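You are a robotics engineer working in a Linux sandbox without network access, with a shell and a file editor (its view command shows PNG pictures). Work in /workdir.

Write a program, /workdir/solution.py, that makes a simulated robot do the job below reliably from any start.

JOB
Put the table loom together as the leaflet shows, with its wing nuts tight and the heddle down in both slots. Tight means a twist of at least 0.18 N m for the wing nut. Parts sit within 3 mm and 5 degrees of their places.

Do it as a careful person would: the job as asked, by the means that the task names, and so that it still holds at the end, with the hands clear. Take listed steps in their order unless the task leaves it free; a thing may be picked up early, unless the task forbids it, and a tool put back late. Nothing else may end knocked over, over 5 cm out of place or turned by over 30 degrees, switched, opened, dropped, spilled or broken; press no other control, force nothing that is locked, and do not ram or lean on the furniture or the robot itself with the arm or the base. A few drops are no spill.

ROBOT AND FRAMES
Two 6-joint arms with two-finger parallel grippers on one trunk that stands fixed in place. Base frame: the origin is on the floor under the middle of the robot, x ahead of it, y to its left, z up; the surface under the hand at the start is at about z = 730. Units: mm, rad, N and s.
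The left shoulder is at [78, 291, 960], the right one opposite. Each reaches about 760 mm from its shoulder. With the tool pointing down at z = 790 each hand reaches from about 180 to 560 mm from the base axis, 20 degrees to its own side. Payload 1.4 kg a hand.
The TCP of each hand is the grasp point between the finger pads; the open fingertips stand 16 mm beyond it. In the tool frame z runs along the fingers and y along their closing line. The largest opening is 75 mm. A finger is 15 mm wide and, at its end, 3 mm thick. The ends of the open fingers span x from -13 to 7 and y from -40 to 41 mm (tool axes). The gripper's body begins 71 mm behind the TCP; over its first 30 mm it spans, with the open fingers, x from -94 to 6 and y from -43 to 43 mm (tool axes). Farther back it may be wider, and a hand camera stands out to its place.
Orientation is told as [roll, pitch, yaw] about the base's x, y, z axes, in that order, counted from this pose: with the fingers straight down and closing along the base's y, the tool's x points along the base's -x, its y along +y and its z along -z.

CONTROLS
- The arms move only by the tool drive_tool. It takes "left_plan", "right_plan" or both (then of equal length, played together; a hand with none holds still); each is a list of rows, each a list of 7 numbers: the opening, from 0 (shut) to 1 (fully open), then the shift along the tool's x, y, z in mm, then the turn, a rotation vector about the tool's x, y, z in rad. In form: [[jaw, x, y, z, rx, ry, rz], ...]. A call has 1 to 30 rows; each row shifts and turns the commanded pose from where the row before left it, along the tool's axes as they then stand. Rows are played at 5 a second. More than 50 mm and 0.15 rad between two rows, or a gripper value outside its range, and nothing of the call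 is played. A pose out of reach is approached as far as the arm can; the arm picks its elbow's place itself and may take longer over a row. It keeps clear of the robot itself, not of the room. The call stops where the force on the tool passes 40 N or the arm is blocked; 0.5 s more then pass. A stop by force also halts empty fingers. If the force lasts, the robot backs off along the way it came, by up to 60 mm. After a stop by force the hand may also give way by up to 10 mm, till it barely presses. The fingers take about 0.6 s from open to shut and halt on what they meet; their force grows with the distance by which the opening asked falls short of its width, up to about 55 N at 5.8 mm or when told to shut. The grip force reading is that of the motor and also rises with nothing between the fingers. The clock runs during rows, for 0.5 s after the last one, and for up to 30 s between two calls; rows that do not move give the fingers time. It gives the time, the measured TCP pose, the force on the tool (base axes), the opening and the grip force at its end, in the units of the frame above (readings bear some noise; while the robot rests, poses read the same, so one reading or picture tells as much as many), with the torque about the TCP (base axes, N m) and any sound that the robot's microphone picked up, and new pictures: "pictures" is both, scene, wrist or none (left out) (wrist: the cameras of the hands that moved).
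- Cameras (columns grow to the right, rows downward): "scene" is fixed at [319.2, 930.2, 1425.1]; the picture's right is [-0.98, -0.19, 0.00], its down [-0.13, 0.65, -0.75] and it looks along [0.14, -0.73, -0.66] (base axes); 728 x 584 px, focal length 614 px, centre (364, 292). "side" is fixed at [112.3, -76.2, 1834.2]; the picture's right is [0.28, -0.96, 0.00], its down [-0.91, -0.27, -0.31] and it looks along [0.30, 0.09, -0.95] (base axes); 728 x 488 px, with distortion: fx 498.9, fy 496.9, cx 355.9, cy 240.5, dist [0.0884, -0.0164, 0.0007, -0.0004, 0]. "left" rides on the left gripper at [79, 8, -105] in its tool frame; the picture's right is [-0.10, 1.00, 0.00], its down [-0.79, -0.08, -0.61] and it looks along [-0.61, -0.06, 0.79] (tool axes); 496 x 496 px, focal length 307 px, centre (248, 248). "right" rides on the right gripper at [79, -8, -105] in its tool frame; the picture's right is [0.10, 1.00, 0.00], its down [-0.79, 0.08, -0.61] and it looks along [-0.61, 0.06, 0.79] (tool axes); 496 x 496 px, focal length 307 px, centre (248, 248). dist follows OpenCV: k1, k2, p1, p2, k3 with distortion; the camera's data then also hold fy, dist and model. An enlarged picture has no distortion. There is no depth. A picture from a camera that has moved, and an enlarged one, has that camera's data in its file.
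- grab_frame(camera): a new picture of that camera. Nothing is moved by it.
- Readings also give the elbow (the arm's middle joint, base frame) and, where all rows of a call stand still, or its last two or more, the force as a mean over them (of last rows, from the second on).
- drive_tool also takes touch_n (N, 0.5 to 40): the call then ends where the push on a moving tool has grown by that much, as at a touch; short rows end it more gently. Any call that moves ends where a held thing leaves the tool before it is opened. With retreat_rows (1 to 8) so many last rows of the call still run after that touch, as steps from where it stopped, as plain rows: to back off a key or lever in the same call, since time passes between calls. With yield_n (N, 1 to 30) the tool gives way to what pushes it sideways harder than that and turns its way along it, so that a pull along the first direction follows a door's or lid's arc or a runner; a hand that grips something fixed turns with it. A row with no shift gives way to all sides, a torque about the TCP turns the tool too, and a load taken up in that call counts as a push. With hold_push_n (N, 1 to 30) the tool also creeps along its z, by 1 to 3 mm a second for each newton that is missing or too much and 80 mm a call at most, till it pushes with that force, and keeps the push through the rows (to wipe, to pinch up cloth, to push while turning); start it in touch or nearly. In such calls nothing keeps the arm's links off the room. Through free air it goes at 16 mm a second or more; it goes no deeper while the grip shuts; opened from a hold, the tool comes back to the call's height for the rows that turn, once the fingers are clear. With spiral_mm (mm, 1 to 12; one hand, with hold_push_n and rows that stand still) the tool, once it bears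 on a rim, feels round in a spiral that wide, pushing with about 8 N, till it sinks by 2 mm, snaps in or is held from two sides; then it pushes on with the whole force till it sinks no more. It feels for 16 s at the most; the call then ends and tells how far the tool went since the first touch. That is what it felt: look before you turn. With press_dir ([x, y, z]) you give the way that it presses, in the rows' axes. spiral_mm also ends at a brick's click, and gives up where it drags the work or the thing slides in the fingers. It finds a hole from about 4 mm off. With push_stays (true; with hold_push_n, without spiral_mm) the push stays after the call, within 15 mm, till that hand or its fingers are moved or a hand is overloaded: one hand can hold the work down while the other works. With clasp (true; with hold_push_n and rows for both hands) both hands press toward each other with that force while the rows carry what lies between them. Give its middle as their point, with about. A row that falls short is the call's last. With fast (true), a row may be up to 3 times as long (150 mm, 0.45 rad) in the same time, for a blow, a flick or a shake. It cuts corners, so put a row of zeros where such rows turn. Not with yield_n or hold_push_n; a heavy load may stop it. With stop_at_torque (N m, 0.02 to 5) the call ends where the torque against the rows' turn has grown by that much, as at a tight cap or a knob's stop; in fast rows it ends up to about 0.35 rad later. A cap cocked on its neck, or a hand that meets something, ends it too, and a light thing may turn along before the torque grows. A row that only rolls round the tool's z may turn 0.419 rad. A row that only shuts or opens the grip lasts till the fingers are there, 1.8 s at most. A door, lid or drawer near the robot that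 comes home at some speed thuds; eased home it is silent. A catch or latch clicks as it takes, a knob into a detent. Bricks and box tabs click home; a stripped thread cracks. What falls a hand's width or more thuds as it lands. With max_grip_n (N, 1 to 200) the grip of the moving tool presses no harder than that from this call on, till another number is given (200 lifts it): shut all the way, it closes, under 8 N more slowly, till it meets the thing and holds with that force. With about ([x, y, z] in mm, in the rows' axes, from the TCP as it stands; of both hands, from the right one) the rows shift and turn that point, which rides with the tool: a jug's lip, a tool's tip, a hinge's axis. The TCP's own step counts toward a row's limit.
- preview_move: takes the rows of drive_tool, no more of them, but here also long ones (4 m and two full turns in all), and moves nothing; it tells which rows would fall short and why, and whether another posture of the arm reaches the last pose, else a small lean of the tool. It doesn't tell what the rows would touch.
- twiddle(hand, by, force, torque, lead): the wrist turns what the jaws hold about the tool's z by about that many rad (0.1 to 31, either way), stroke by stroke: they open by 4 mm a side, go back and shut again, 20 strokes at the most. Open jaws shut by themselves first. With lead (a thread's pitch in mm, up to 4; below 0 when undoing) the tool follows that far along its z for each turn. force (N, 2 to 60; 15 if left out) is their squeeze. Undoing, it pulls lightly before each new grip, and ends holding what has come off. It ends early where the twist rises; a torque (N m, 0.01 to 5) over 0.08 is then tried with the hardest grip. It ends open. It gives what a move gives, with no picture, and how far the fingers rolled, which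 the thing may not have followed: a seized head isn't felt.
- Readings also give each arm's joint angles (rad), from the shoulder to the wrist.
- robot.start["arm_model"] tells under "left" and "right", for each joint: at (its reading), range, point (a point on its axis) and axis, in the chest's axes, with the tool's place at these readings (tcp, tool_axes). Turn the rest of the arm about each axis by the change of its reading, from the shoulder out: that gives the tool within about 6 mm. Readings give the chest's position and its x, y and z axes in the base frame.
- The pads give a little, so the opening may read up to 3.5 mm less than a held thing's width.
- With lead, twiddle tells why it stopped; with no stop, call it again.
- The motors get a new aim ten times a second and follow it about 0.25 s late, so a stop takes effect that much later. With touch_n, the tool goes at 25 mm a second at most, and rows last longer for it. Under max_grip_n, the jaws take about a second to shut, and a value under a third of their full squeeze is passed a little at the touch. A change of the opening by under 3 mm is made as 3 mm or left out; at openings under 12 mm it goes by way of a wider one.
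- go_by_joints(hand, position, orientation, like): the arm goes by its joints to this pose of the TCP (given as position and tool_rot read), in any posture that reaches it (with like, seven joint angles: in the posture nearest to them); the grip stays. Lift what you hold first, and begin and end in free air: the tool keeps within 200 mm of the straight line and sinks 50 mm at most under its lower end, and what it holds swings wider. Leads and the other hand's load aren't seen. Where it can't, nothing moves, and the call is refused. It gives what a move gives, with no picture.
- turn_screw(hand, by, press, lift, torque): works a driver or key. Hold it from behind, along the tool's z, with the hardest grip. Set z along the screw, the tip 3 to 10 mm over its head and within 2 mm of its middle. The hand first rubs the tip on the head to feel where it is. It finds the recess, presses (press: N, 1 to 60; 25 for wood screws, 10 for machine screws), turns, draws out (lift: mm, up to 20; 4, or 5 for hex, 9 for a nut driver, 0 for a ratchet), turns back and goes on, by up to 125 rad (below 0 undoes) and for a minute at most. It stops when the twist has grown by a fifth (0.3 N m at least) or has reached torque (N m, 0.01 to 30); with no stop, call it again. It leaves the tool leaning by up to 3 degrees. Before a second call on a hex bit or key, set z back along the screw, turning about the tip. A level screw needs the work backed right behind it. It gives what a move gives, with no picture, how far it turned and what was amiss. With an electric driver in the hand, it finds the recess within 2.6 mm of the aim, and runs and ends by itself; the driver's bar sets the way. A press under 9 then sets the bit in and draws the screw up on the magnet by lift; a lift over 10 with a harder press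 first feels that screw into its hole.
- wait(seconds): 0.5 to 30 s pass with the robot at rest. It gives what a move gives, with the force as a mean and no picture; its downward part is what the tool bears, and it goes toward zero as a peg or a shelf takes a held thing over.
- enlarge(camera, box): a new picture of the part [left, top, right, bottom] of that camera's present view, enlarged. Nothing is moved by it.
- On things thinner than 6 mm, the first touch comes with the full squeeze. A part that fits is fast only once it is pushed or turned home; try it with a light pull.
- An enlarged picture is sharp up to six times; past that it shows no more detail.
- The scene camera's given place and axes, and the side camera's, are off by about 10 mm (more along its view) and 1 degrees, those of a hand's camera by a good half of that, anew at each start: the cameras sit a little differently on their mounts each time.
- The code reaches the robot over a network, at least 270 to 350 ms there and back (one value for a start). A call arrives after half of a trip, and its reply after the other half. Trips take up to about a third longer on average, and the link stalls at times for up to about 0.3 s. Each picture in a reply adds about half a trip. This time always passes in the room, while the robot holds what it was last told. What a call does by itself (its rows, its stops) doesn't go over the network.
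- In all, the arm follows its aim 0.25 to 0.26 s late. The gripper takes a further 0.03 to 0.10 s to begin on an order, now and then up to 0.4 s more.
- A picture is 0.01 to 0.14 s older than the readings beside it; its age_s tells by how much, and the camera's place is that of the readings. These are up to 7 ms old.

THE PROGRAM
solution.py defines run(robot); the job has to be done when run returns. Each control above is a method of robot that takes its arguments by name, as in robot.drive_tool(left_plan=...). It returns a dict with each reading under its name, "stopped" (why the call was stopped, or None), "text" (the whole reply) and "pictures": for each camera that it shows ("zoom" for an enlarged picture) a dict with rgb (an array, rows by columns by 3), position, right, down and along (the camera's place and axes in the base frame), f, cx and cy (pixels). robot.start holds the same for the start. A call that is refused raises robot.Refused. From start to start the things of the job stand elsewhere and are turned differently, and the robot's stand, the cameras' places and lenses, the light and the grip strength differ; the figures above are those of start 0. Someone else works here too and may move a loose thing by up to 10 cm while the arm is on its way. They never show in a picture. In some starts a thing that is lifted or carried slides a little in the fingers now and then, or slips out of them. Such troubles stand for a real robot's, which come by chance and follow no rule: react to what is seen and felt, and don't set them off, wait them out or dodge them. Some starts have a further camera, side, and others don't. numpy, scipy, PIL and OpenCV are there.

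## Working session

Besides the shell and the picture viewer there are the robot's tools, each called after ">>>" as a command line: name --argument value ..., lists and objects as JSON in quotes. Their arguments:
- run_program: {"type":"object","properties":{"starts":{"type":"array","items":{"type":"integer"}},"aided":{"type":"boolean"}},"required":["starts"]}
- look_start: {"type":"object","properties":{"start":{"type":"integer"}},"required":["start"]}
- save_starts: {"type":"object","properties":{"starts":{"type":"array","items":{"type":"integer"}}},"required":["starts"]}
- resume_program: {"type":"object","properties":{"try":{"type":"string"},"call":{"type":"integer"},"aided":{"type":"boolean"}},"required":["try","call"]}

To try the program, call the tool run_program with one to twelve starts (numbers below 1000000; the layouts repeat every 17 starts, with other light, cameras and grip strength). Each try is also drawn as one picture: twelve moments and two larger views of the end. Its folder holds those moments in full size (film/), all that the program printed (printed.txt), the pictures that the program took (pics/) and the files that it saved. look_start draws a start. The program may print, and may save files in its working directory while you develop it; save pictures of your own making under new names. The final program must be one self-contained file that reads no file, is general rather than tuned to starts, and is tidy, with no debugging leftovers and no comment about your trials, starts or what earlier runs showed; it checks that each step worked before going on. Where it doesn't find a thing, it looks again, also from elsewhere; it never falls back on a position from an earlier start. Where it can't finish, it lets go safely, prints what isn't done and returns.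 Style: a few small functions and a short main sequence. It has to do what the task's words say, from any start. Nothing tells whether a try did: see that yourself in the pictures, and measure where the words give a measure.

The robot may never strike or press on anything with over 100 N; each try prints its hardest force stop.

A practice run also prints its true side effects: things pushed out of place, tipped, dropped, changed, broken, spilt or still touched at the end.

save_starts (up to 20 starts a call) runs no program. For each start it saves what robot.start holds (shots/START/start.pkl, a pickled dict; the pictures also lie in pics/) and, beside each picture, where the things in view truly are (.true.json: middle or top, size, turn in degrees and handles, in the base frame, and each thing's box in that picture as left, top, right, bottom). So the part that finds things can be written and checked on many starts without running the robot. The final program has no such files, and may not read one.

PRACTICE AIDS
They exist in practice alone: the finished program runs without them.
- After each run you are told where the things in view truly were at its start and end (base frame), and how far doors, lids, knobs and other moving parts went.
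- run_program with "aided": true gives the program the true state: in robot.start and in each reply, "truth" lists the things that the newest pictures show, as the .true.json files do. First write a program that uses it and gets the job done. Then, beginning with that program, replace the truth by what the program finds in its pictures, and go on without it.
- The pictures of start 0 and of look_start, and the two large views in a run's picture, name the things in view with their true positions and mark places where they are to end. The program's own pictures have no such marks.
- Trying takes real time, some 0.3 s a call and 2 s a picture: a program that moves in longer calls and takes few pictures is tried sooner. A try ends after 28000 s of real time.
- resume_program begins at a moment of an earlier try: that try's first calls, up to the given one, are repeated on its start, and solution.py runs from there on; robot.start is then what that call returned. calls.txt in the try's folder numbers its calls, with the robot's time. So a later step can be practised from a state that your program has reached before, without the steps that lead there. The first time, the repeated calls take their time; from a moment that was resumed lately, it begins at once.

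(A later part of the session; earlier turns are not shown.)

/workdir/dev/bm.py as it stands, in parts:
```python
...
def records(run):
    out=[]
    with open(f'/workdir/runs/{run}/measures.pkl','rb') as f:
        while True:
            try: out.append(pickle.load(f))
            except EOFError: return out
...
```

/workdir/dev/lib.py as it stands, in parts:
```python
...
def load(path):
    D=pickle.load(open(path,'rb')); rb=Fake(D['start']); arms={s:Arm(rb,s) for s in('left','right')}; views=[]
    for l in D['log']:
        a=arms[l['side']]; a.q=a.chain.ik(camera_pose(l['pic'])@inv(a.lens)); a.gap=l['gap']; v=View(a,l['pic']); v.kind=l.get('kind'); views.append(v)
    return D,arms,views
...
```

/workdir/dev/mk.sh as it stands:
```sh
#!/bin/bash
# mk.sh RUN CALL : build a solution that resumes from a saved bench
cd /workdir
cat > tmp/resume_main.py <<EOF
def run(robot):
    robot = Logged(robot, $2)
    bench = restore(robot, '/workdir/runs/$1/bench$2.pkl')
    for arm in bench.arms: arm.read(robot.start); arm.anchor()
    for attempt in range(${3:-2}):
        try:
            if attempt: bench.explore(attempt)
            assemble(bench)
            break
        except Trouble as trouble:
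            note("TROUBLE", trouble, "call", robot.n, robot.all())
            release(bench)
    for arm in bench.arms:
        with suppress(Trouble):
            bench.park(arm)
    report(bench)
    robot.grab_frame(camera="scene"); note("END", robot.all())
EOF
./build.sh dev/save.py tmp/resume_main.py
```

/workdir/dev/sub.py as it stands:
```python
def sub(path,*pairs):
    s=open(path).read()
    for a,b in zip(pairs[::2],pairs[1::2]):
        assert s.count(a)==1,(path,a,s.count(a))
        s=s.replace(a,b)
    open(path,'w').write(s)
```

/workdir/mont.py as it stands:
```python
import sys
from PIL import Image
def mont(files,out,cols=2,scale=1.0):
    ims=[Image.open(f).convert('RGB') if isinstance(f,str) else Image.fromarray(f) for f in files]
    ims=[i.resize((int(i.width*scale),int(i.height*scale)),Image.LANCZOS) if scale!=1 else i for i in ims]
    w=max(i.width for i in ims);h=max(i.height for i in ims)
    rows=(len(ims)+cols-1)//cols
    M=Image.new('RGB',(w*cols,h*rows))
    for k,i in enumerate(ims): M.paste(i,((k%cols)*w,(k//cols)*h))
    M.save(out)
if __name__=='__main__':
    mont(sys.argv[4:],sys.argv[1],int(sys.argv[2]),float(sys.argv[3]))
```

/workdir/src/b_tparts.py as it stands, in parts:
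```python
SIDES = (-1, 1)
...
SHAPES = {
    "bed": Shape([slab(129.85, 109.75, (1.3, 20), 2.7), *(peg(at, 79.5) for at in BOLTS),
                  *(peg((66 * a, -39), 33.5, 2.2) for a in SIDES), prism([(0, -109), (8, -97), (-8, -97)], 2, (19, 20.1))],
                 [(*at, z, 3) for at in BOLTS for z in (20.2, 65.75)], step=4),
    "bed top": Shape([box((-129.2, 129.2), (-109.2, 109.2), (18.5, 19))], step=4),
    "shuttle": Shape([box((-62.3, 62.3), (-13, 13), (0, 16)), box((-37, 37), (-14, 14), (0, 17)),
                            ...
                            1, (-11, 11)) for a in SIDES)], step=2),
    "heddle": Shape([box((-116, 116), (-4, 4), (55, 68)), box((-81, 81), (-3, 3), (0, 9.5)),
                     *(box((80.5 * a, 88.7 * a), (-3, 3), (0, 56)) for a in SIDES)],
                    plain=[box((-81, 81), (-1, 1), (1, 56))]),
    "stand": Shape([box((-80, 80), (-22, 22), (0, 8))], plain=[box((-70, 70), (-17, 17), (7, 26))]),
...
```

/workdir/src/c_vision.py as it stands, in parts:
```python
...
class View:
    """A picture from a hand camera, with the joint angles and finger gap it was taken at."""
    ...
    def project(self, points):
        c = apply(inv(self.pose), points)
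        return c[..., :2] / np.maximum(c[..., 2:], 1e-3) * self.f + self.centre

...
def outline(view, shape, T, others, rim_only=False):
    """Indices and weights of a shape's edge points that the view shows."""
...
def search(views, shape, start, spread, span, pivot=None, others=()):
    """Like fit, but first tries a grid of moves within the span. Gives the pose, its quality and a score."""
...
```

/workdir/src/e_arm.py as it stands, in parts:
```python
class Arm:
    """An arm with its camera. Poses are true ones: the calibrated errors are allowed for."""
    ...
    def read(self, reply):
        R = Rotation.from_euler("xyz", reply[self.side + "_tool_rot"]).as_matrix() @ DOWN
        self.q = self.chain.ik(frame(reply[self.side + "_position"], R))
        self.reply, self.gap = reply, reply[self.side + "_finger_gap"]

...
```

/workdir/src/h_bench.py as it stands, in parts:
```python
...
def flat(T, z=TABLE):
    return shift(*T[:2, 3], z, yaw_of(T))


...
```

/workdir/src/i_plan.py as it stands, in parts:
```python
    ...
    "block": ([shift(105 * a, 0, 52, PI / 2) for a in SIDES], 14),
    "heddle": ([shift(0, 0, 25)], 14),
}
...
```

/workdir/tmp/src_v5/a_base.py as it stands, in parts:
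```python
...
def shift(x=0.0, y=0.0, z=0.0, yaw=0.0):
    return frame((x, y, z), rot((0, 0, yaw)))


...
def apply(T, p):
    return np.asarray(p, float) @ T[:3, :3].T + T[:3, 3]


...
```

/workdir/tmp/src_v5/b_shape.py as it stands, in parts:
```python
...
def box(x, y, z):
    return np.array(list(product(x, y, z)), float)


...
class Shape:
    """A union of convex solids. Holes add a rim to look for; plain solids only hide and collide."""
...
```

```bash
cd /workdir; python - <<'E'
exec(open('dev/bm.py').read())
import pickle
f=open('runs/036_start16/records.pkl','rb')
while True:
    try: r=pickle.load(f)
    except EOFError: break
    if r['tag'] in('measure','inspect'): print(r['tag'],r['call'],r['shown'],r['force'],[(t['name'],t['centre'],t['yaw'],t.get('tilt'),t.get('size')) for t in r['truth'] if 'rigid' in t['name'] or 'bed' in t['name']])
E
python mont.py tmp/a.png 3 1 runs/036_start16/show_00{2,4,5,8}.jpg runs/036_start16/show_01{6,9}.jpg
```

```text
inspect 799 0 [-10.0, 4.1, -3.3] [('loom bed', [342.0, 69.0, 770.0], 0.0, 0, [260.0, 220.0, 79.0]), ('rigid heddle', [534.0, 73.0, 772.0], -96.0, 0, [232.0, 8.0, 68.0])]
inspect 802 1 [4.8, -2.0, 0.0] [('loom bed', [342.0, 69.0, 770.0], 0.0, 0, [260.0, 220.0, 79.0]), ('rigid heddle', [534.0, 73.0, 772.0], -96.0, 0, [232.0, 8.0, 68.0])]
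inspect 804 2 [6.9, -3.2, 0.5] [('loom bed', [342.0, 69.0, 770.0], 0.0, 0, [260.0, 220.0, 79.0]), ('rigid heddle', [534.0, 73.0, 772.0], -96.0, 0, [232.0, 8.0, 68.0])]
inspect 806 3 [4.4, -2.2, 0.0] [('loom bed', [342.0, 69.0, 770.0], 0.0, 0, [260.0, 220.0, 79.0]), ('rigid heddle', [534.0, 73.0, 772.0], -96.0, 0, [232.0, 8.0, 68.0])]
measure 811 5 [1.2, -0.7, 0.4] [('loom bed', [342.0, 69.0, 770.0], 0.0, 0, [260.0, 220.0, 79.0]), ('rigid heddle', [341.0, 71.0, 874.0], 0.0, 1, [232.0, 8.0, 68.0])]
measure 813 6 [1.4, -0.6, 4.0] [('loom bed', [342.0, 69.0, 770.0], 0.0, 0, [260.0, 220.0, 79.0]), ('rigid heddle', [343.0, 69.0, 794.0], -1.0, 0, [232.0, 8.0, 68.0])]
measure 815 7 [-0.1, 1.3, 2.5] [('loom bed', [342.0, 69.0, 770.0], 0.0, 0, [260.0, 220.0, 79.0]), ('rigid heddle', [344.0, 70.0, 794.0], 0.0, 1, [232.0, 8.0, 68.0])]
measure 817 8 [1.3, -0.3, 5.1] [('loom bed', [342.0, 69.0, 770.0], 0.0, 0, [260.0, 220.0, 79.0]), ('rigid heddle', [340.0, 70.0, 794.0], -1.0, 1, [232.0, 8.0, 68.0])]
measure 819 9 [0.5, -0.6, 3.8] [('loom bed', [342.0, 69.0, 770.0], 0.0, 0, [260.0, 220.0, 79.0]), ('rigid heddle', [340.0, 70.0, 794.0], -1.0, 1, [232.0, 8.0, 68.0])]
measure 821 10 [0.6, -0.3, 4.2] [('loom bed', [342.0, 69.0, 770.0], 0.0, 0, [260.0, 220.0, 79.0]), ('rigid heddle', [340.0, 70.0, 794.0], -1.0, 1, [232.0, 8.0, 68.0])]
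measure 823 11 [1.3, -1.2, 4.5] [('loom bed', [342.0, 69.0, 770.0], 0.0, 0, [260.0, 220.0, 79.0]), ('rigid heddle', [342.0, 70.0, 794.0], 0.0, 1, [232.0, 8.0, 68.0])]
measure 825 12 [1.5, -0.4, 4.5] [('loom bed', [342.0, 69.0, 770.0], 0.0, 0, [260.0, 220.0, 79.0]), ('rigid heddle', [341.0, 70.0, 794.0], 0.0, 1, [232.0, 8.0, 68.0])]
measure 827 13 [-0.3, 0.8, 3.8] [('loom bed', [342.0, 69.0, 770.0], 0.0, 0, [260.0, 220.0, 79.0]), ('rigid heddle', [340.0, 71.0, 795.0], -1.0, 1, [232.0, 8.0, 68.0])]
measure 829 14 [0.0, 0.4, 4.1] [('loom bed', [342.0, 69.0, 770.0], 0.0, 0, [260.0, 220.0, 79.0]), ('rigid heddle', [341.0, 69.0, 794.0], 0.0, 0, [232.0, 8.0, 68.0])]
measure 831 15 [0.3, -0.9, 5.2] [('loom bed', [342.0, 69.0, 770.0], 0.0, 0, [260.0, 220.0, 79.0]), ('rigid heddle', [340.0, 71.0, 795.0], -1.0, 0, [232.0, 8.0, 68.0])]
measure 833 16 [2.9, -1.3, 13.1] [('loom bed', [342.0, 69.0, 770.0], 0.0, 0, [260.0, 220.0, 79.0]), ('rigid heddle', [340.0, 73.0, 808.0], -1.0, 0, [232.0, 8.0, 68.0])]
measure 835 17 [1.3, -0.7, 4.6] [('loom bed', [342.0, 69.0, 770.0], 0.0, 0, [260.0, 220.0, 79.0]), ('rigid heddle', [340.0, 69.0, 794.0], -1.0, 1, [232.0, 8.0, 68.0])]
measure 837 18 [3.7, -0.3, 17.6] [('loom bed', [342.0, 69.0, 770.0], 0.0, 0, [260.0, 220.0, 79.0]), ('rigid heddle', [340.0, 73.0, 812.0], 0.0, 2, [232.0, 8.0, 68.0])]
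measure 839 19 [3.4, 1.1, 15.5] [('loom bed', [342.0, 69.0, 770.0], 0.0, 0, [260.0, 220.0, 79.0]), ('rigid heddle', [341.0, 69.0, 809.0], -1.0, 5, [232.0, 8.0, 68.0])]
measure 841 20 [6.1, -0.3, 17.7] [('loom bed', [342.0, 69.0, 770.0], 0.0, 0, [260.0, 220.0, 79.0]), ('rigid heddle', [341.0, 67.0, 810.0], 0.0, 4, [232.0, 8.0, 68.0])]
measure 843 21 [6.2, -1.0, 17.1] [('loom bed', [342.0, 69.0, 770.0], 0.0, 0, [260.0, 220.0, 79.0]), ('rigid heddle', [340.0, 67.0, 810.0], -1.0, 5, [232.0, 8.0, 68.0])]
measure 845 22 [4.2, 0.3, 18.1] [('loom bed', [342.0, 69.0, 770.0], 0.0, 0, [260.0, 220.0, 79.0]), ('rigid heddle', [340.0, 66.0, 812.0], -2.0, 3, [232.0, 8.0, 68.0])]
measure 847 23 [5.3, -1.1, 18.8] [('loom bed', [342.0, 69.0, 770.0], 0.0, 0, [260.0, 220.0, 79.0]), ('rigid heddle', [339.0, 66.0, 814.0], -2.0, 4, [232.0, 8.0, 68.0])]
```

View /workdir/tmp/a.png

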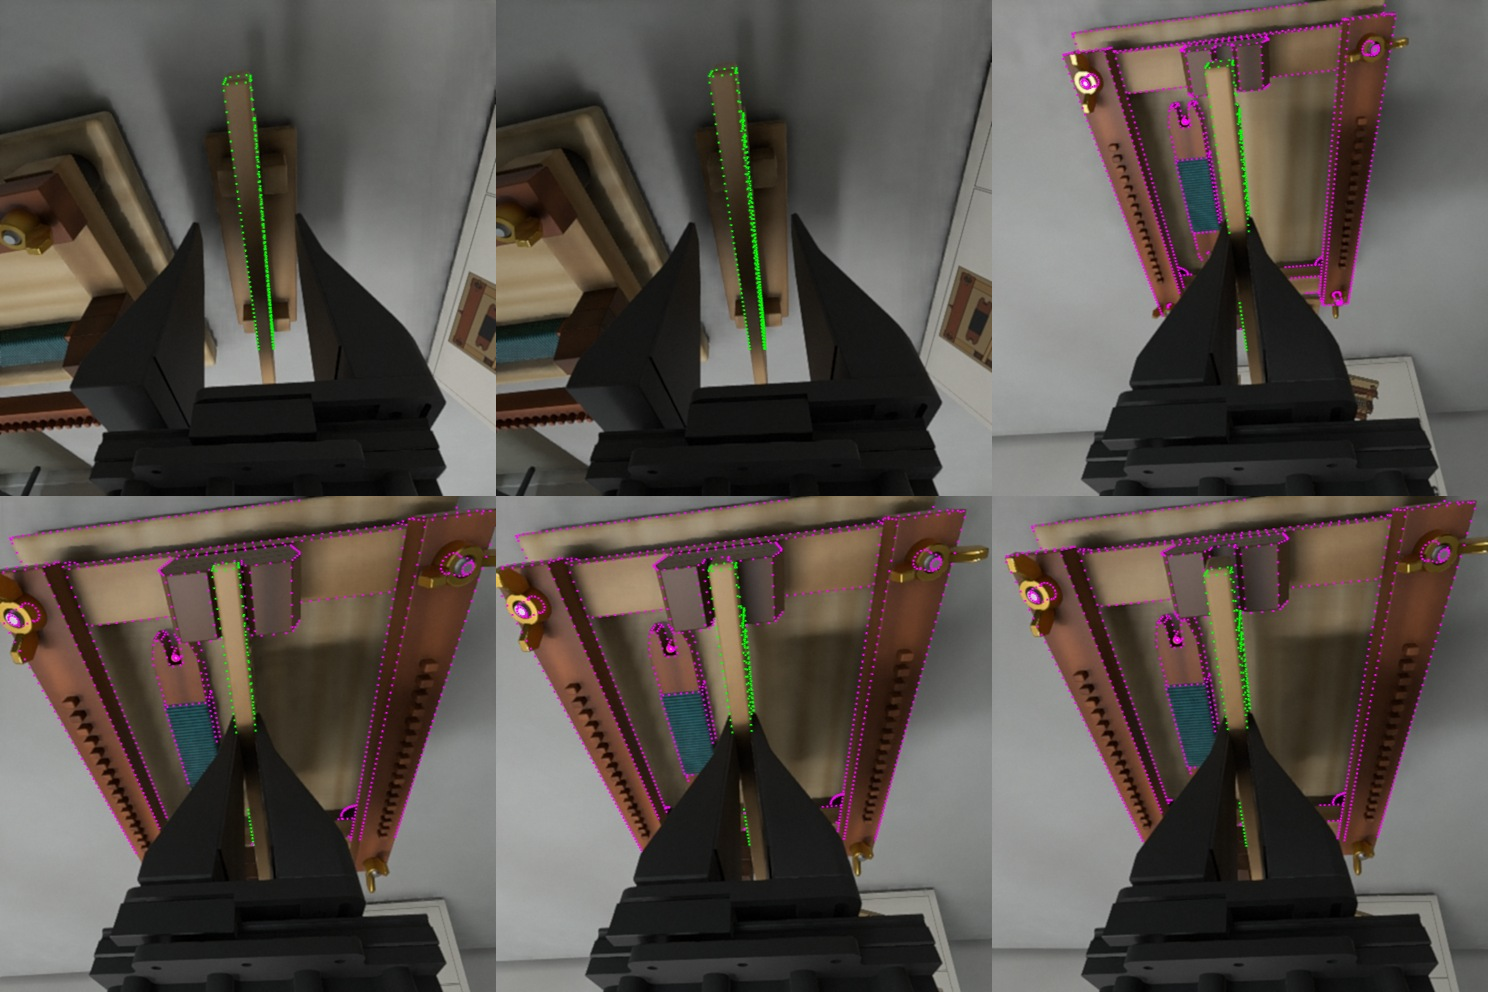

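```bash
cd /workdir; python - <<'E'
import json,glob
d=json.load(open(sorted(glob.glob('shots/16/pics/*scene.true.json'))[0]))
print(type(d), d.keys() if isinstance(d,dict) else '')
for t in (d['things'] if isinstance(d,dict) else d):
    if 'heddle' in t['name'] or 'bed' in t['name']: print(t)
if isinstance(d,dict): print({k:v for k,v in d.items() if k!='things'})
E
ls runs/036_start16/film runs/036_start16/pics | head -40; ls tmp/*.png | head -80
```

```text
<class 'dict'> dict_keys(['time_s', 'things'])
{'name': 'loom bed', 'centre': [345.0, 61.0, 770.0], 'size': [260.0, 220.0, 79.0], 'yaw': 1.0, 'tilt': 0, 'foot_top_z': [730.0, 809.0], 'box': [226, 208, 427, 329]}
{'name': 'heddle block', 'centre': [611.0, 87.0, 751.0], 'size': [22.0, 50.0, 42.0], 'yaw': -159.0, 'tilt': 0, 'foot_top_z': [730.0, 772.0], 'box': [442, 193, 473, 228]}
{'name': 'heddle block', 'centre': [218.0, -167.0, 751.0], 'size': [22.0, 50.0, 42.0], 'yaw': -129.0, 'tilt': 0, 'foot_top_z': [730.0, 772.0], 'box': [279, 356, 321, 396]}
{'name': 'rigid heddle', 'centre': [534.0, 73.0, 772.0], 'size': [232.0, 8.0, 68.0], 'yaw': -96.0, 'tilt': 0, 'foot_top_z': [738.0, 806.0], 'box': [402, 181, 457, 261]}
{'time_s': 0.0}
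runs/036_start16/film:
00_2198s.png
01_2198s.png
02_2198s.png
03_2315s.png
04_2315s.png
05_2315s.png
06_2315s.png
07_2315s.png
08_2315s.png
09_2343s.png
10_2343s.png
11_2343s.png

runs/036_start16/pics:
863_left.json
863_left.png
865_left.json
865_left.png
868_left.json
868_left.png
870_left.json
870_left.png
872_left.json
872_left.png
877_left.json
877_left.png
879_left.json
879_left.png
881_left.json
881_left.png
883_left.json
883_left.png
885_left.json
885_left.png
887_left.json
887_left.png
889_left.json
889_left.png
891_left.json
tmp/a.png
tmp/b.png
tmp/bare0.png
tmp/bare1.png
tmp/bare10.png
tmp/bare11.png
tmp/bare12.png
tmp/bare13.png
tmp/bare14.png
tmp/bare15.png
tmp/bare16.png
tmp/bare2.png
tmp/bare3.png
tmp/bare4.png
tmp/bare5.png
tmp/bare6.png
tmp/bare7.png
tmp/bare8.png
tmp/bare9.png
tmp/c.png
tmp/m.png
```

View /workdir/runs/036_start16/film.png

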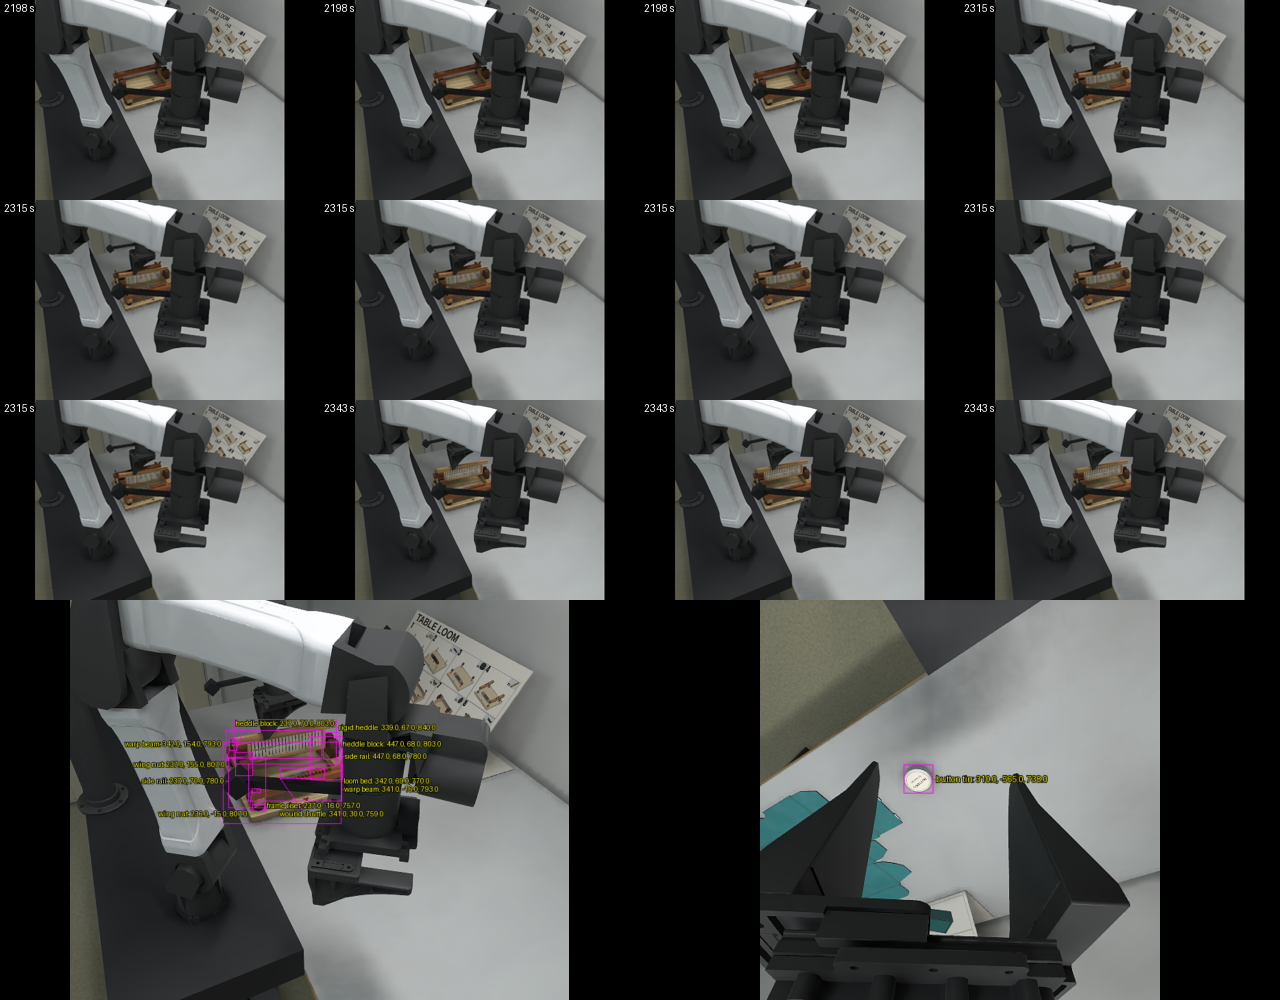

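```bash
cd /workdir; python - <<'E'
from PIL import Image
im=Image.open('runs/036_start16/film/03_2315s.png'); print(im.size)
E
ls start0/pics start0; python mont.py tmp/a.png 2 1 start0/pics/000_scene.png start0/pics/000_side.png
```

```text
(640, 400)
start0:
pics

start0/pics:
000_left.json
000_left.png
000_right.json
000_right.png
000_scene.json
000_scene.png
000_side.json
000_side.png
```

View /workdir/tmp/a.png

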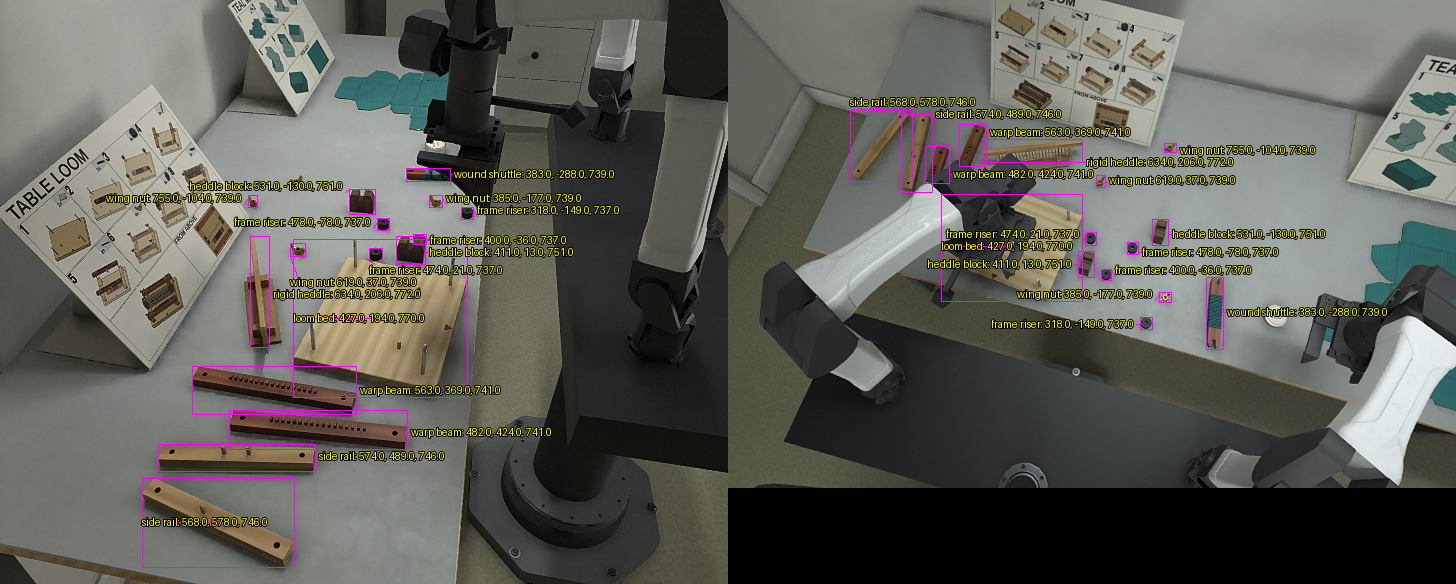

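```bash
cd /workdir; ls runs/036_start16/film/ runs/036_start16/; cat dev/bm.py | head -60; ls shots/16/pics
```

```text
runs/036_start16/:
calls.txt
film
film.png
notes.txt
pics
printed.txt
records.pkl
replies.txt
show_001.jpg
show_002.jpg
show_003.jpg
show_004.jpg
show_005.jpg
show_006.jpg
show_007.jpg
show_008.jpg
show_009.jpg
show_010.jpg
show_011.jpg
show_012.jpg
show_013.jpg
show_014.jpg
show_015.jpg
show_016.jpg
show_017.jpg
show_018.jpg
show_019.jpg
show_020.jpg
show_021.jpg
show_022.jpg
show_023.jpg
solution.py

runs/036_start16/film/:
00_2198s.png
01_2198s.png
02_2198s.png
03_2315s.png
04_2315s.png
05_2315s.png
06_2315s.png
07_2315s.png
08_2315s.png
09_2343s.png
10_2343s.png
11_2343s.png
exec(open('/workdir/dev/lib.py').read()); exec(open('/workdir/dev/save.py').read())
import json
from PIL import Image
def note(*a): pass
def picture(path):
    d=json.load(open(path[:-4]+'.json')); d['rgb']=np.array(Image.open(path).convert('RGB')); return d
def view_of(arm,path,gap=75):
    p=picture(path); arm.q=arm.chain.ik(camera_pose(p)@inv(arm.lens)); arm.gap=gap; return View(arm,p)
def hand_pics(run):
    return [f for f in sorted(glob.glob(f'/workdir/runs/{run}/pics/*.png'),key=lambda f:int(os.path.basename(f).split('_')[0])) if os.path.basename(f).split('_')[1][:-4] in('left','right','zoom') and not os.path.basename(f).startswith('000')]
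def records(run):
    out=[]
    with open(f'/workdir/runs/{run}/measures.pkl','rb') as f:
        while True:
            try: out.append(pickle.load(f))
            except EOFError: return out
def first_bench(run):
    return restore(None,min(glob.glob(f'/workdir/runs/{run}/bench*.pkl'),key=lambda f:int(os.path.basename(f)[5:-4])))
_B={}
def setup(run,r):
    if run not in _B: _B[run]=first_bench(run),hand_pics(run)
    b,pics=_B[run]; arm=b.arms[r['side']=='right']; b.parts=[]; b.bed.pose=r['before'][1].copy()
    key=(run,len(r['seated']))
    for k,s in r['seated']:
        p=Part(k,b.bed.pose@s); p.seat=s; b.parts.append(p)
    if _B.get('key')!=key:
        b.loom=b.bed.shape
        for p in b.parts[:1]: b.fix(p,p.seat)
        _B['key']=key
    return b,arm,[view_of(arm,pics[n-1],gap) for n,gap in r['views']]
def terr(r,T,bed):
    k=r['kind']; c=apply(T,(0,0,MID[k]))
    tb=[t for t in r['truth'] if t['name']=='loom bed']; tp=sorted([t for t in r['truth'] if t['name'].endswith(k) and norm(np.array(t['centre'])-c)<30],key=lambda t:norm(np.array(t['centre'])-c))
    if not tb or not tp: return None
    B=shift(*tb[0]['centre'][:2],730,yaw_of(bed)+wrap(np.radians(tb[0]['yaw'])-yaw_of(bed),PI))
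    return apply(inv(bed),c)-apply(inv(B),tp[0]['centre'])
def true_bed(R,j):
    """true bed pose with the yaw refined from risers seated on it at any moment at which it lay the same"""
    tb=[t for t in R[j]['truth'] if t['name']=='loom bed']
    if not tb: return None
    tb=tb[0]; y=np.radians(tb['yaw']); y+=round((yaw_of(R[j]['bed'])-y)/PI)*PI; B=shift(*tb['centre'][:2],730,y); P={}
    for r in R:
        o=[t for t in r['truth'] if t['name']=='loom bed']
        if o and o[0]['centre']==tb['centre'] and o[0]['yaw']==tb['yaw']:
            for t in r['truth']:
                if t['name'].endswith(('riser','nut')) and t['centre'][2]>750:
                    p=apply(inv(B),t['centre'])[:2]
                    for at in BOLTS:
                        if norm(p-at)<3 and (t['centre'][2]==757 or t['centre'][2]==807): P[(at,tuple(t['centre']))]=p
    A=[np.diag([1/.3,1/.3,1/.005])]; b=[np.zeros(3)]
    for (at,_),p in P.items():
        s=0.42*np.sqrt(sum(k[0]==at for k in P)); A.append(np.array([[1,0,-at[1]],[0,1,at[0]]])/s); b.append((p-at)/s)
    d=np.linalg.lstsq(np.vstack(A),np.concatenate(b),rcond=None)[0]
    return B@shift(d[0],d[1],0,d[2])
def cases(runs,most=4):
    out=[]
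    for run in runs:
        R=records(run); n=0
        for j,r in enumerate(R):
            n=n+1 if j and np.array_equal(r['target'],R[j-1]['target']) else 0
000_left.json
000_left.png
000_left.true.json
000_right.json
000_right.png
000_right.true.json
000_scene.json
000_scene.png
000_scene.true.json
000_side.json
000_side.png
000_side.true.json
```

```bash
cd /workdir; python - <<'E'
import json,glob,cv2,numpy as np
c=[]
for f in glob.glob('shots/*/pics/*.true.json'):
    for t in json.load(open(f))['things']:
        if t['name']=='rigid heddle' and 'box' in t:
            l,u,r,b=t['box']; c.append(((r-l)*(b-u)**0.2,f,t['box']))
c.sort(reverse=True)
ims=[]
for _,f,(l,u,r,b) in c[:6]:
    im=cv2.imread(f.replace('.true.json','.png'))[max(0,u-10):b+10,max(0,l-10):r+10]
    s=min(700/im.shape[1],400/im.shape[0]); im=cv2.resize(im,None,fx=s,fy=s,interpolation=cv2.INTER_CUBIC)
    o=np.zeros((402,702,3),np.uint8); o[:im.shape[0],:im.shape[1]]=im; ims.append(o)
cv2.imwrite('tmp/a.png',np.vstack([np.hstack(ims[i:i+2]) for i in (0,2,4)]))
E
```

```text
(no output)
```

View /workdir/tmp/a.png

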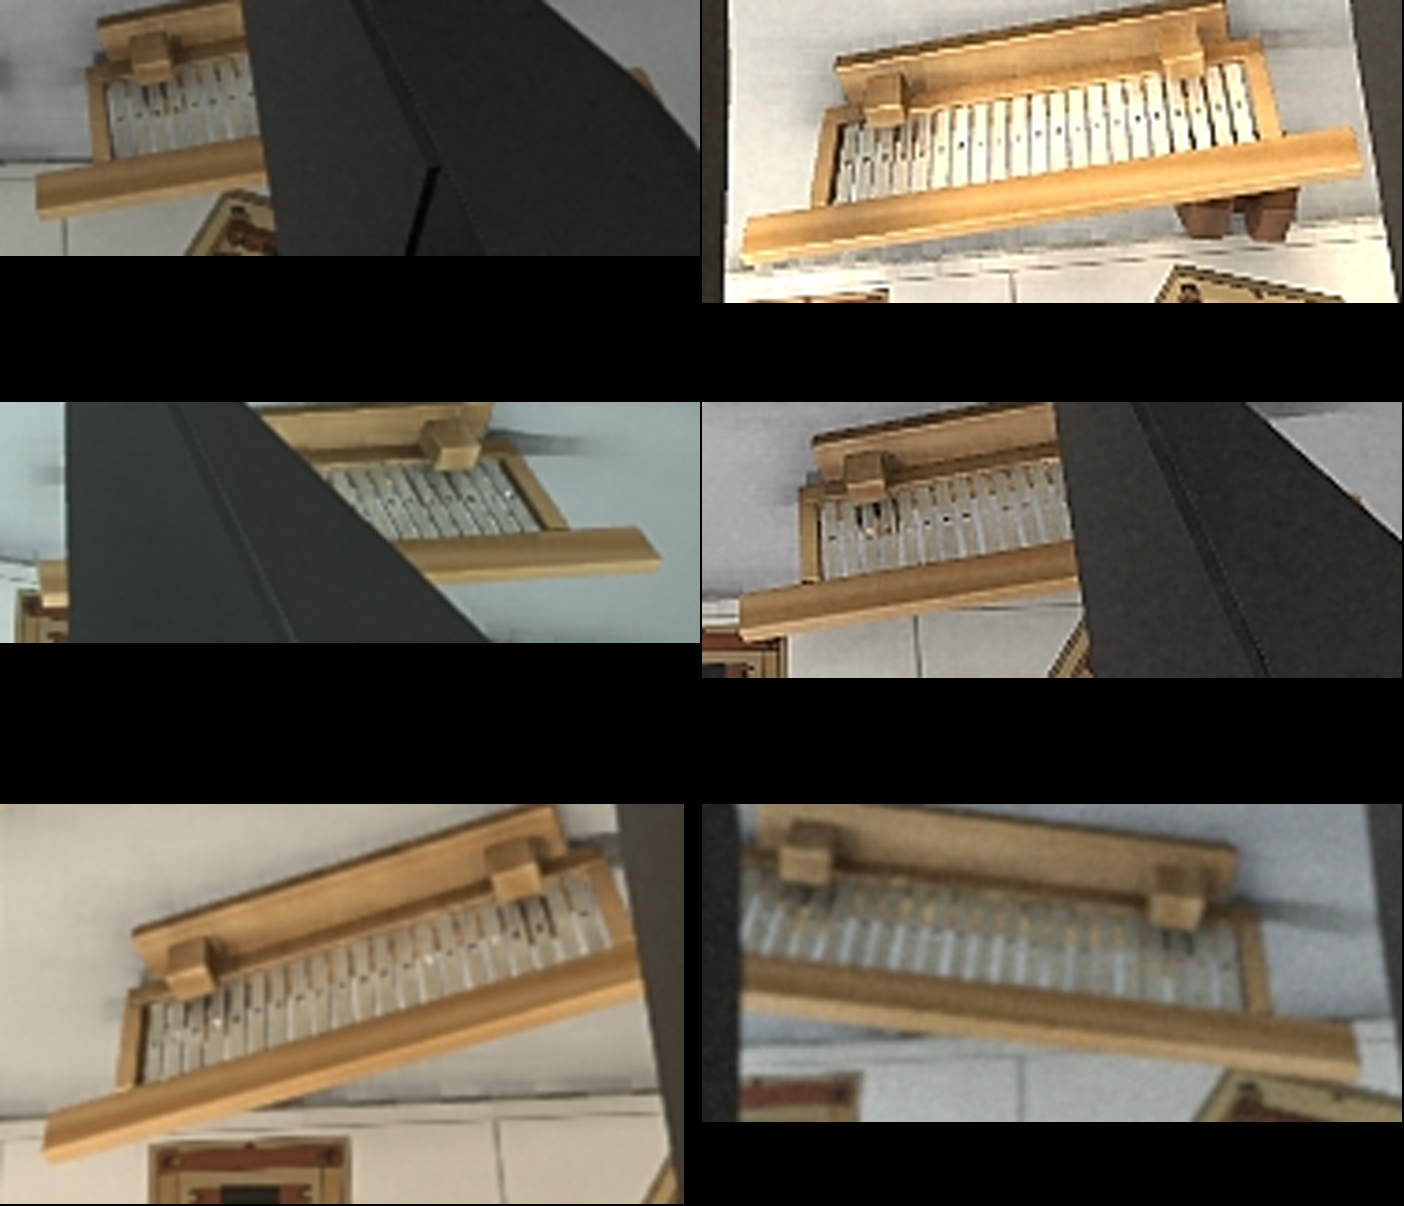

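```bash
cd /workdir; cat > dev/hd2.py <<'E'
exec(open('/workdir/dev/bm.py').read())
import json
c=[]
for f in glob.glob('shots/*/pics/*left.true.json')+glob.glob('shots/*/pics/*right.true.json'):
    for t in json.load(open(f))['things']:
        if t['name']=='rigid heddle' and 'box' in t:
            l,u,r,b=t['box']; c.append(((r-l)*(b-u)**0.2,f,t))
c.sort(key=lambda r:-r[0])
class R: pass
ims=[]
for _,f,t in c[:8]:
    s=f.split('/')[1]; r=R(); r.start=pickle.load(open(f'shots/{s}/start.pkl','rb')); side='left' if 'left' in f else 'right'
    arm=Arm(r,side); v=View(arm,r.start['pictures'][side]); T0=shift(*t['centre'][:2],738,np.radians(t['yaw'])); out=[]
    for z0 in (48,50,52,54,56):
        S=Shape([box((-116, 116), (-4, 4), (z0, 68)), box((-81, 81), (-3, 3), (0, 9.5)),*(box((80.5 * a, 88.7 * a), (-3, 3), (0, z0+1)) for a in SIDES)],plain=[box((-81, 81), (-1, 1), (1, z0+1))])
        T,q,sc=search([v],S,T0,(20,20,3,.02,.02,.1),(24,24,0,0,0,.07),None,[(SHAPES['stand'],flat(T0),1.0)])
        out.append((z0,round(q,2),round(sc)))
        if z0==50:
            img=cv2.resize(v.rgb,None,fx=3,fy=3,interpolation=cv2.INTER_CUBIC); i,w=outline(v,S,T,[]); U=v.project(apply(T,S.points[i]))*3+1
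            for u in U: cv2.circle(img,tuple(np.rint(u).astype(int)),1,(0,255,0),-1)
            l,u=np.maximum(U.min(0).astype(int)-10,0); o=np.zeros((330,750,3),np.uint8); p=img[u:u+330,l:l+750]; o[:p.shape[0],:p.shape[1]]=p; ims.append(o)
    print(f,out)
cv2.imwrite('tmp/a.png',np.vstack([np.hstack(ims[i:i+2]) for i in (0,2,4)])[...,::-1])
E
python dev/hd2.py
```

```text
Traceback (most recent call last):
  File "/workdir/dev/hd2.py", line 16, in <module>
    T,q,sc=search([v],S,T0,(20,20,3,.02,.02,.1),(24,24,0,0,0,.07),None,[(SHAPES['stand'],flat(T0),1.0)])
           ~~~~~~^^^^^^^^^^^^^^^^^^^^^^^^^^^^^^^^^^^^^^^^^^^^^^^^^^^^^^^^^^^^^^^^^^^^^^^^^^^^^^^^^^^^^^^
  File "<string>", line 172, in search
  File "<string>", line 163, in agreement
cv2.error: OpenCV(4.12.0) /io/opencv/modules/imgproc/src/imgwarp.cpp:1713: error: (-215:Assertion failed) dst.cols < SHRT_MAX && dst.rows < SHRT_MAX && src.cols < SHRT_MAX && src.rows < SHRT_MAX in function 'remap'
```

View /workdir/tmp/a.png

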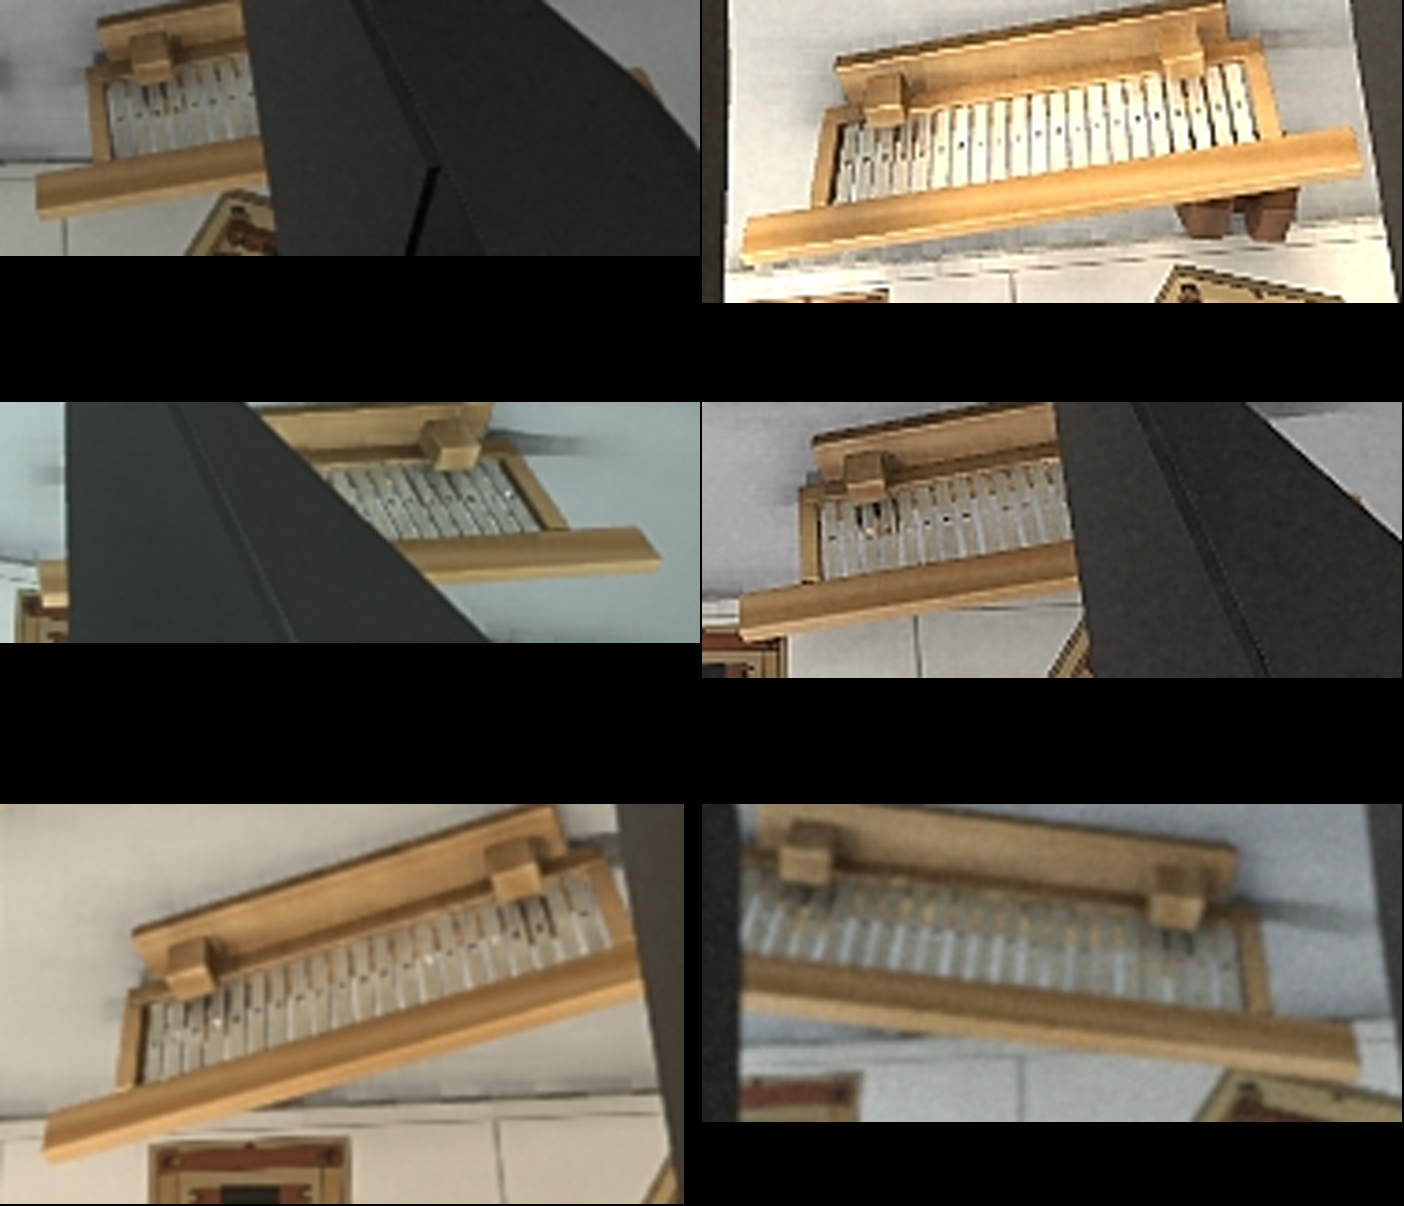

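```bash
cd /workdir; sed -i 's/(24,24,0,0,0,.07)/(20,20,0,0,0,.07)/' dev/hd2.py; python dev/hd2.py
```

```text
shots/18/pics/000_left.true.json [(48, np.float64(0.59), 35), (50, np.float64(0.62), 36), (52, np.float64(0.63), 34), (54, np.float64(0.61), 33), (56, np.float64(0.48), 16)]
shots/3/pics/000_left.true.json [(48, np.float64(0.49), 137), (50, np.float64(0.73), 173), (52, np.float64(0.76), 185), (54, np.float64(0.57), 166), (56, np.float64(0.49), 144)]
shots/8/pics/000_right.true.json [(48, np.float64(0.44), 48), (50, np.float64(0.53), 58), (52, np.float64(0.67), 68), (54, np.float64(0.61), 65), (56, np.float64(0.42), 50)]
shots/1001/pics/000_left.true.json [(48, np.float64(0.55), 84), (50, np.float64(0.73), 103), (52, np.float64(0.77), 108), (54, np.float64(0.6), 93), (56, np.float64(0.58), 90)]
shots/8/pics/000_left.true.json [(48, np.float64(0.33), 86), (50, np.float64(0.67), 125), (52, np.float64(0.71), 131), (54, np.float64(0.59), 150), (56, np.float64(0.4), 122)]
shots/2/pics/000_left.true.json [(48, np.float64(0.45), 77), (50, np.float64(0.44), 77), (52, np.float64(0.43), 75), (54, np.float64(0.43), 76), (56, np.float64(0.44), 84)]
shots/5/pics/000_left.true.json [(48, np.float64(0.38), 66), (50, np.float64(0.37), 67), (52, np.float64(0.37), 70), (54, np.float64(0.36), 70), (56, np.float64(0.35), 72)]
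shots/19/pics/000_left.true.json [(48, np.float64(0.45), 74), (50, np.float64(0.45), 75), (52, np.float64(0.44), 75), (54, np.float64(0.42), 75), (56, np.float64(0.48), 87)]
```

View /workdir/tmp/a.png

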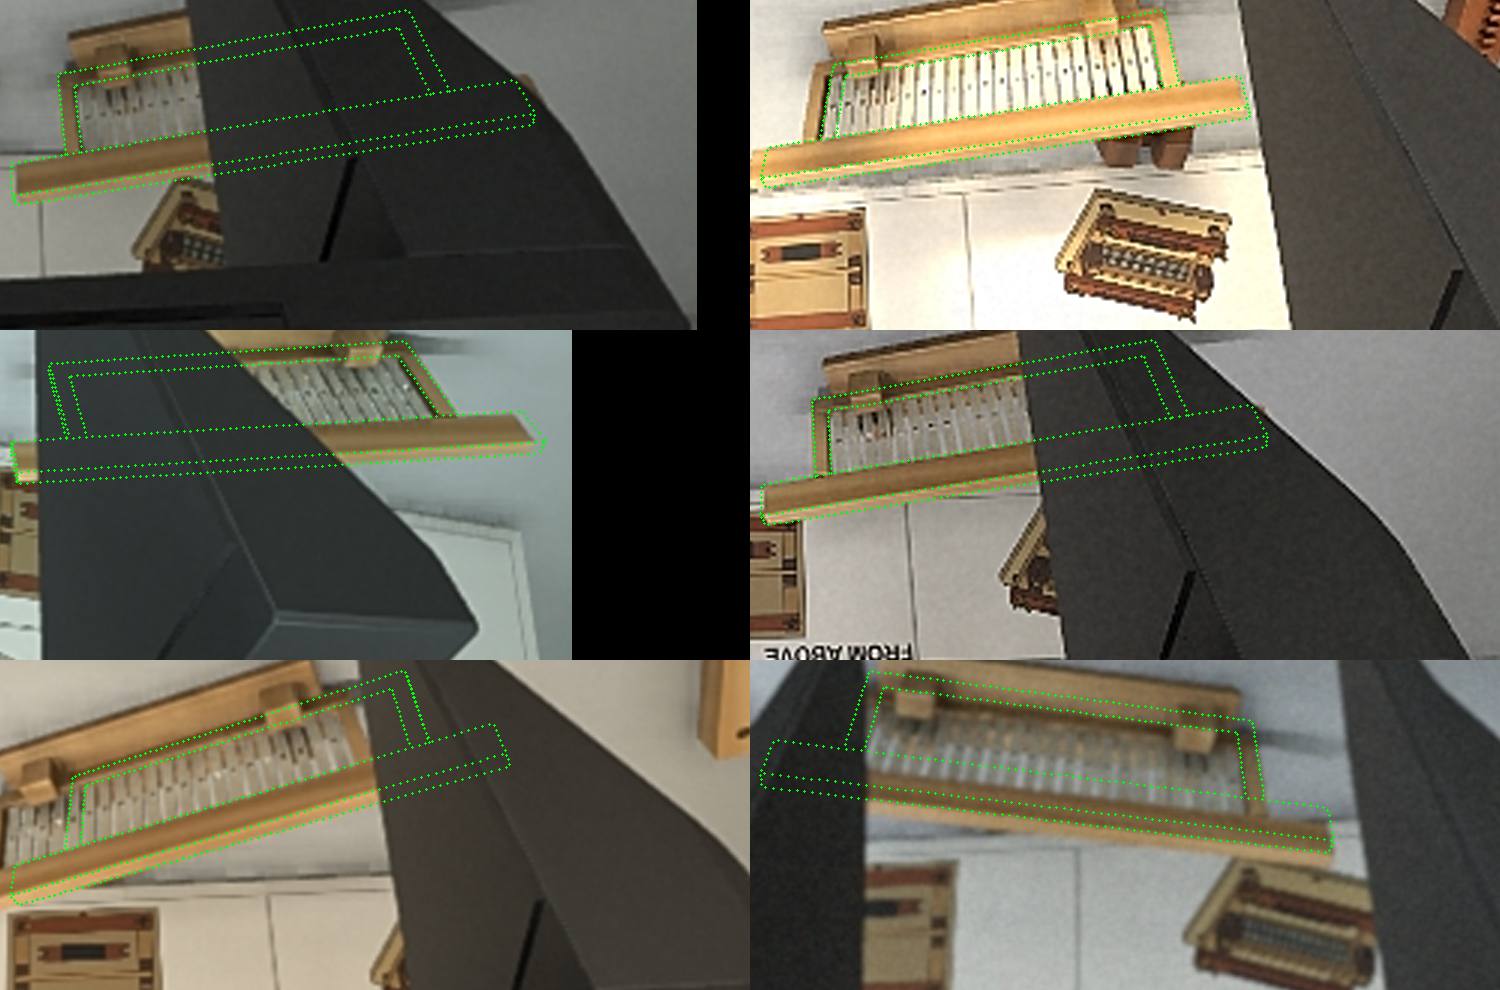

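```bash
cd /workdir; python - <<'E'
exec(open('dev/sub.py').read())
sub('src/b_tparts.py','(-4, 4), (55, 68))','(-4, 4), (51, 68))','(-3, 3), (0, 56)) for','(-3, 3), (0, 52)) for','(-1, 1), (1, 56))','(-1, 1), (1, 52))')
sub('src/i_plan.py','shift(0, 0, 25)','shift(0, 0, 30)')
E
dev/mk.sh 034_start16 797 1
```

```text
(no output)
```

>>> resume_program --try "034_start16" --call 797 --aided true

```text
start 16: the program ran to its end; ended at 2361 s after 58 calls; force stops 0; side effects: none; picture: runs/037_start16/film.png
truly, at the start (base frame, mm): loom bed middle [345.0, 61.0, 770.0], turned 1.0 degrees; frame riser middle [537.0, -98.0, 737.0], turned -137.0 degrees; frame riser middle [263.0, -406.0, 737.0], turned 17.0 degrees; frame riser middle [205.0, -284.0, 737.0], turned 55.0 degrees; frame riser middle [400.0, -135.0, 737.0], turned -148.0 degrees; side rail middle [300.0, 329.0, 746.0], turned 94.0 degrees; side rail middle [523.0, 414.0, 746.0], turned -76.0 degrees; warp beam middle [353.0, 228.0, 741.0], turned -2.0 degrees; warp beam middle [370.0, 277.0, 741.0], turned 1.0 degrees; heddle block middle [611.0, 87.0, 751.0], turned -159.0 degrees; heddle block middle [218.0, -167.0, 751.0], turned -129.0 degrees; rigid heddle middle [534.0, 73.0, 772.0], turned -96.0 degrees; wound shuttle middle [538.0, -321.0, 739.0], turned -60.0 degrees; wing nut middle [429.0, -218.0, 739.0], turned -7.0 degrees; wing nut middle [360.0, -316.0, 739.0], turned 177.0 degrees; wing nut middle [382.0, -365.0, 739.0], turned 134.0 degrees
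truly, at the end (base frame, mm): loom bed middle [341.0, 69.0, 770.0], turned 0.0 degrees; frame riser middle [446.0, -17.0, 757.0], turned -111.0 degrees; frame riser middle [236.0, -16.0, 757.0], turned -5.0 degrees; frame riser middle [447.0, 153.0, 757.0], turned -85.0 degrees; side rail middle [237.0, 70.0, 780.0], turned 180.0 degrees; side rail middle [447.0, 68.0, 780.0], turned 180.0 degrees; warp beam middle [342.0, 154.0, 793.0], turned 0.0 degrees; warp beam middle [341.0, -16.0, 793.0], turned 0.0 degrees; heddle block middle [447.0, 68.0, 803.0], turned 180.0 degrees; heddle block middle [236.0, 70.0, 803.0], turned 179.0 degrees; rigid heddle middle [535.0, 74.0, 772.0], turned -96.0 degrees; wound shuttle middle [341.0, 30.0, 759.0], turned 0.0 degrees; wing nut middle [447.0, 153.0, 807.0], turned -14.0 degrees; wing nut middle [237.0, 154.0, 807.0], turned 100.0 degrees; wing nut middle [446.0, -17.0, 807.0], turned 64.0 degrees; wing nut middle [236.0, -16.0, 807.0], turned -9.0 degrees
truly, parts that move: teal mailer left inner wall turns from 90 (shut) to 0 (open) degrees: 0 at the start, 0 to 0 on the way, 0 at the end
Not done: 1 x heddle
```

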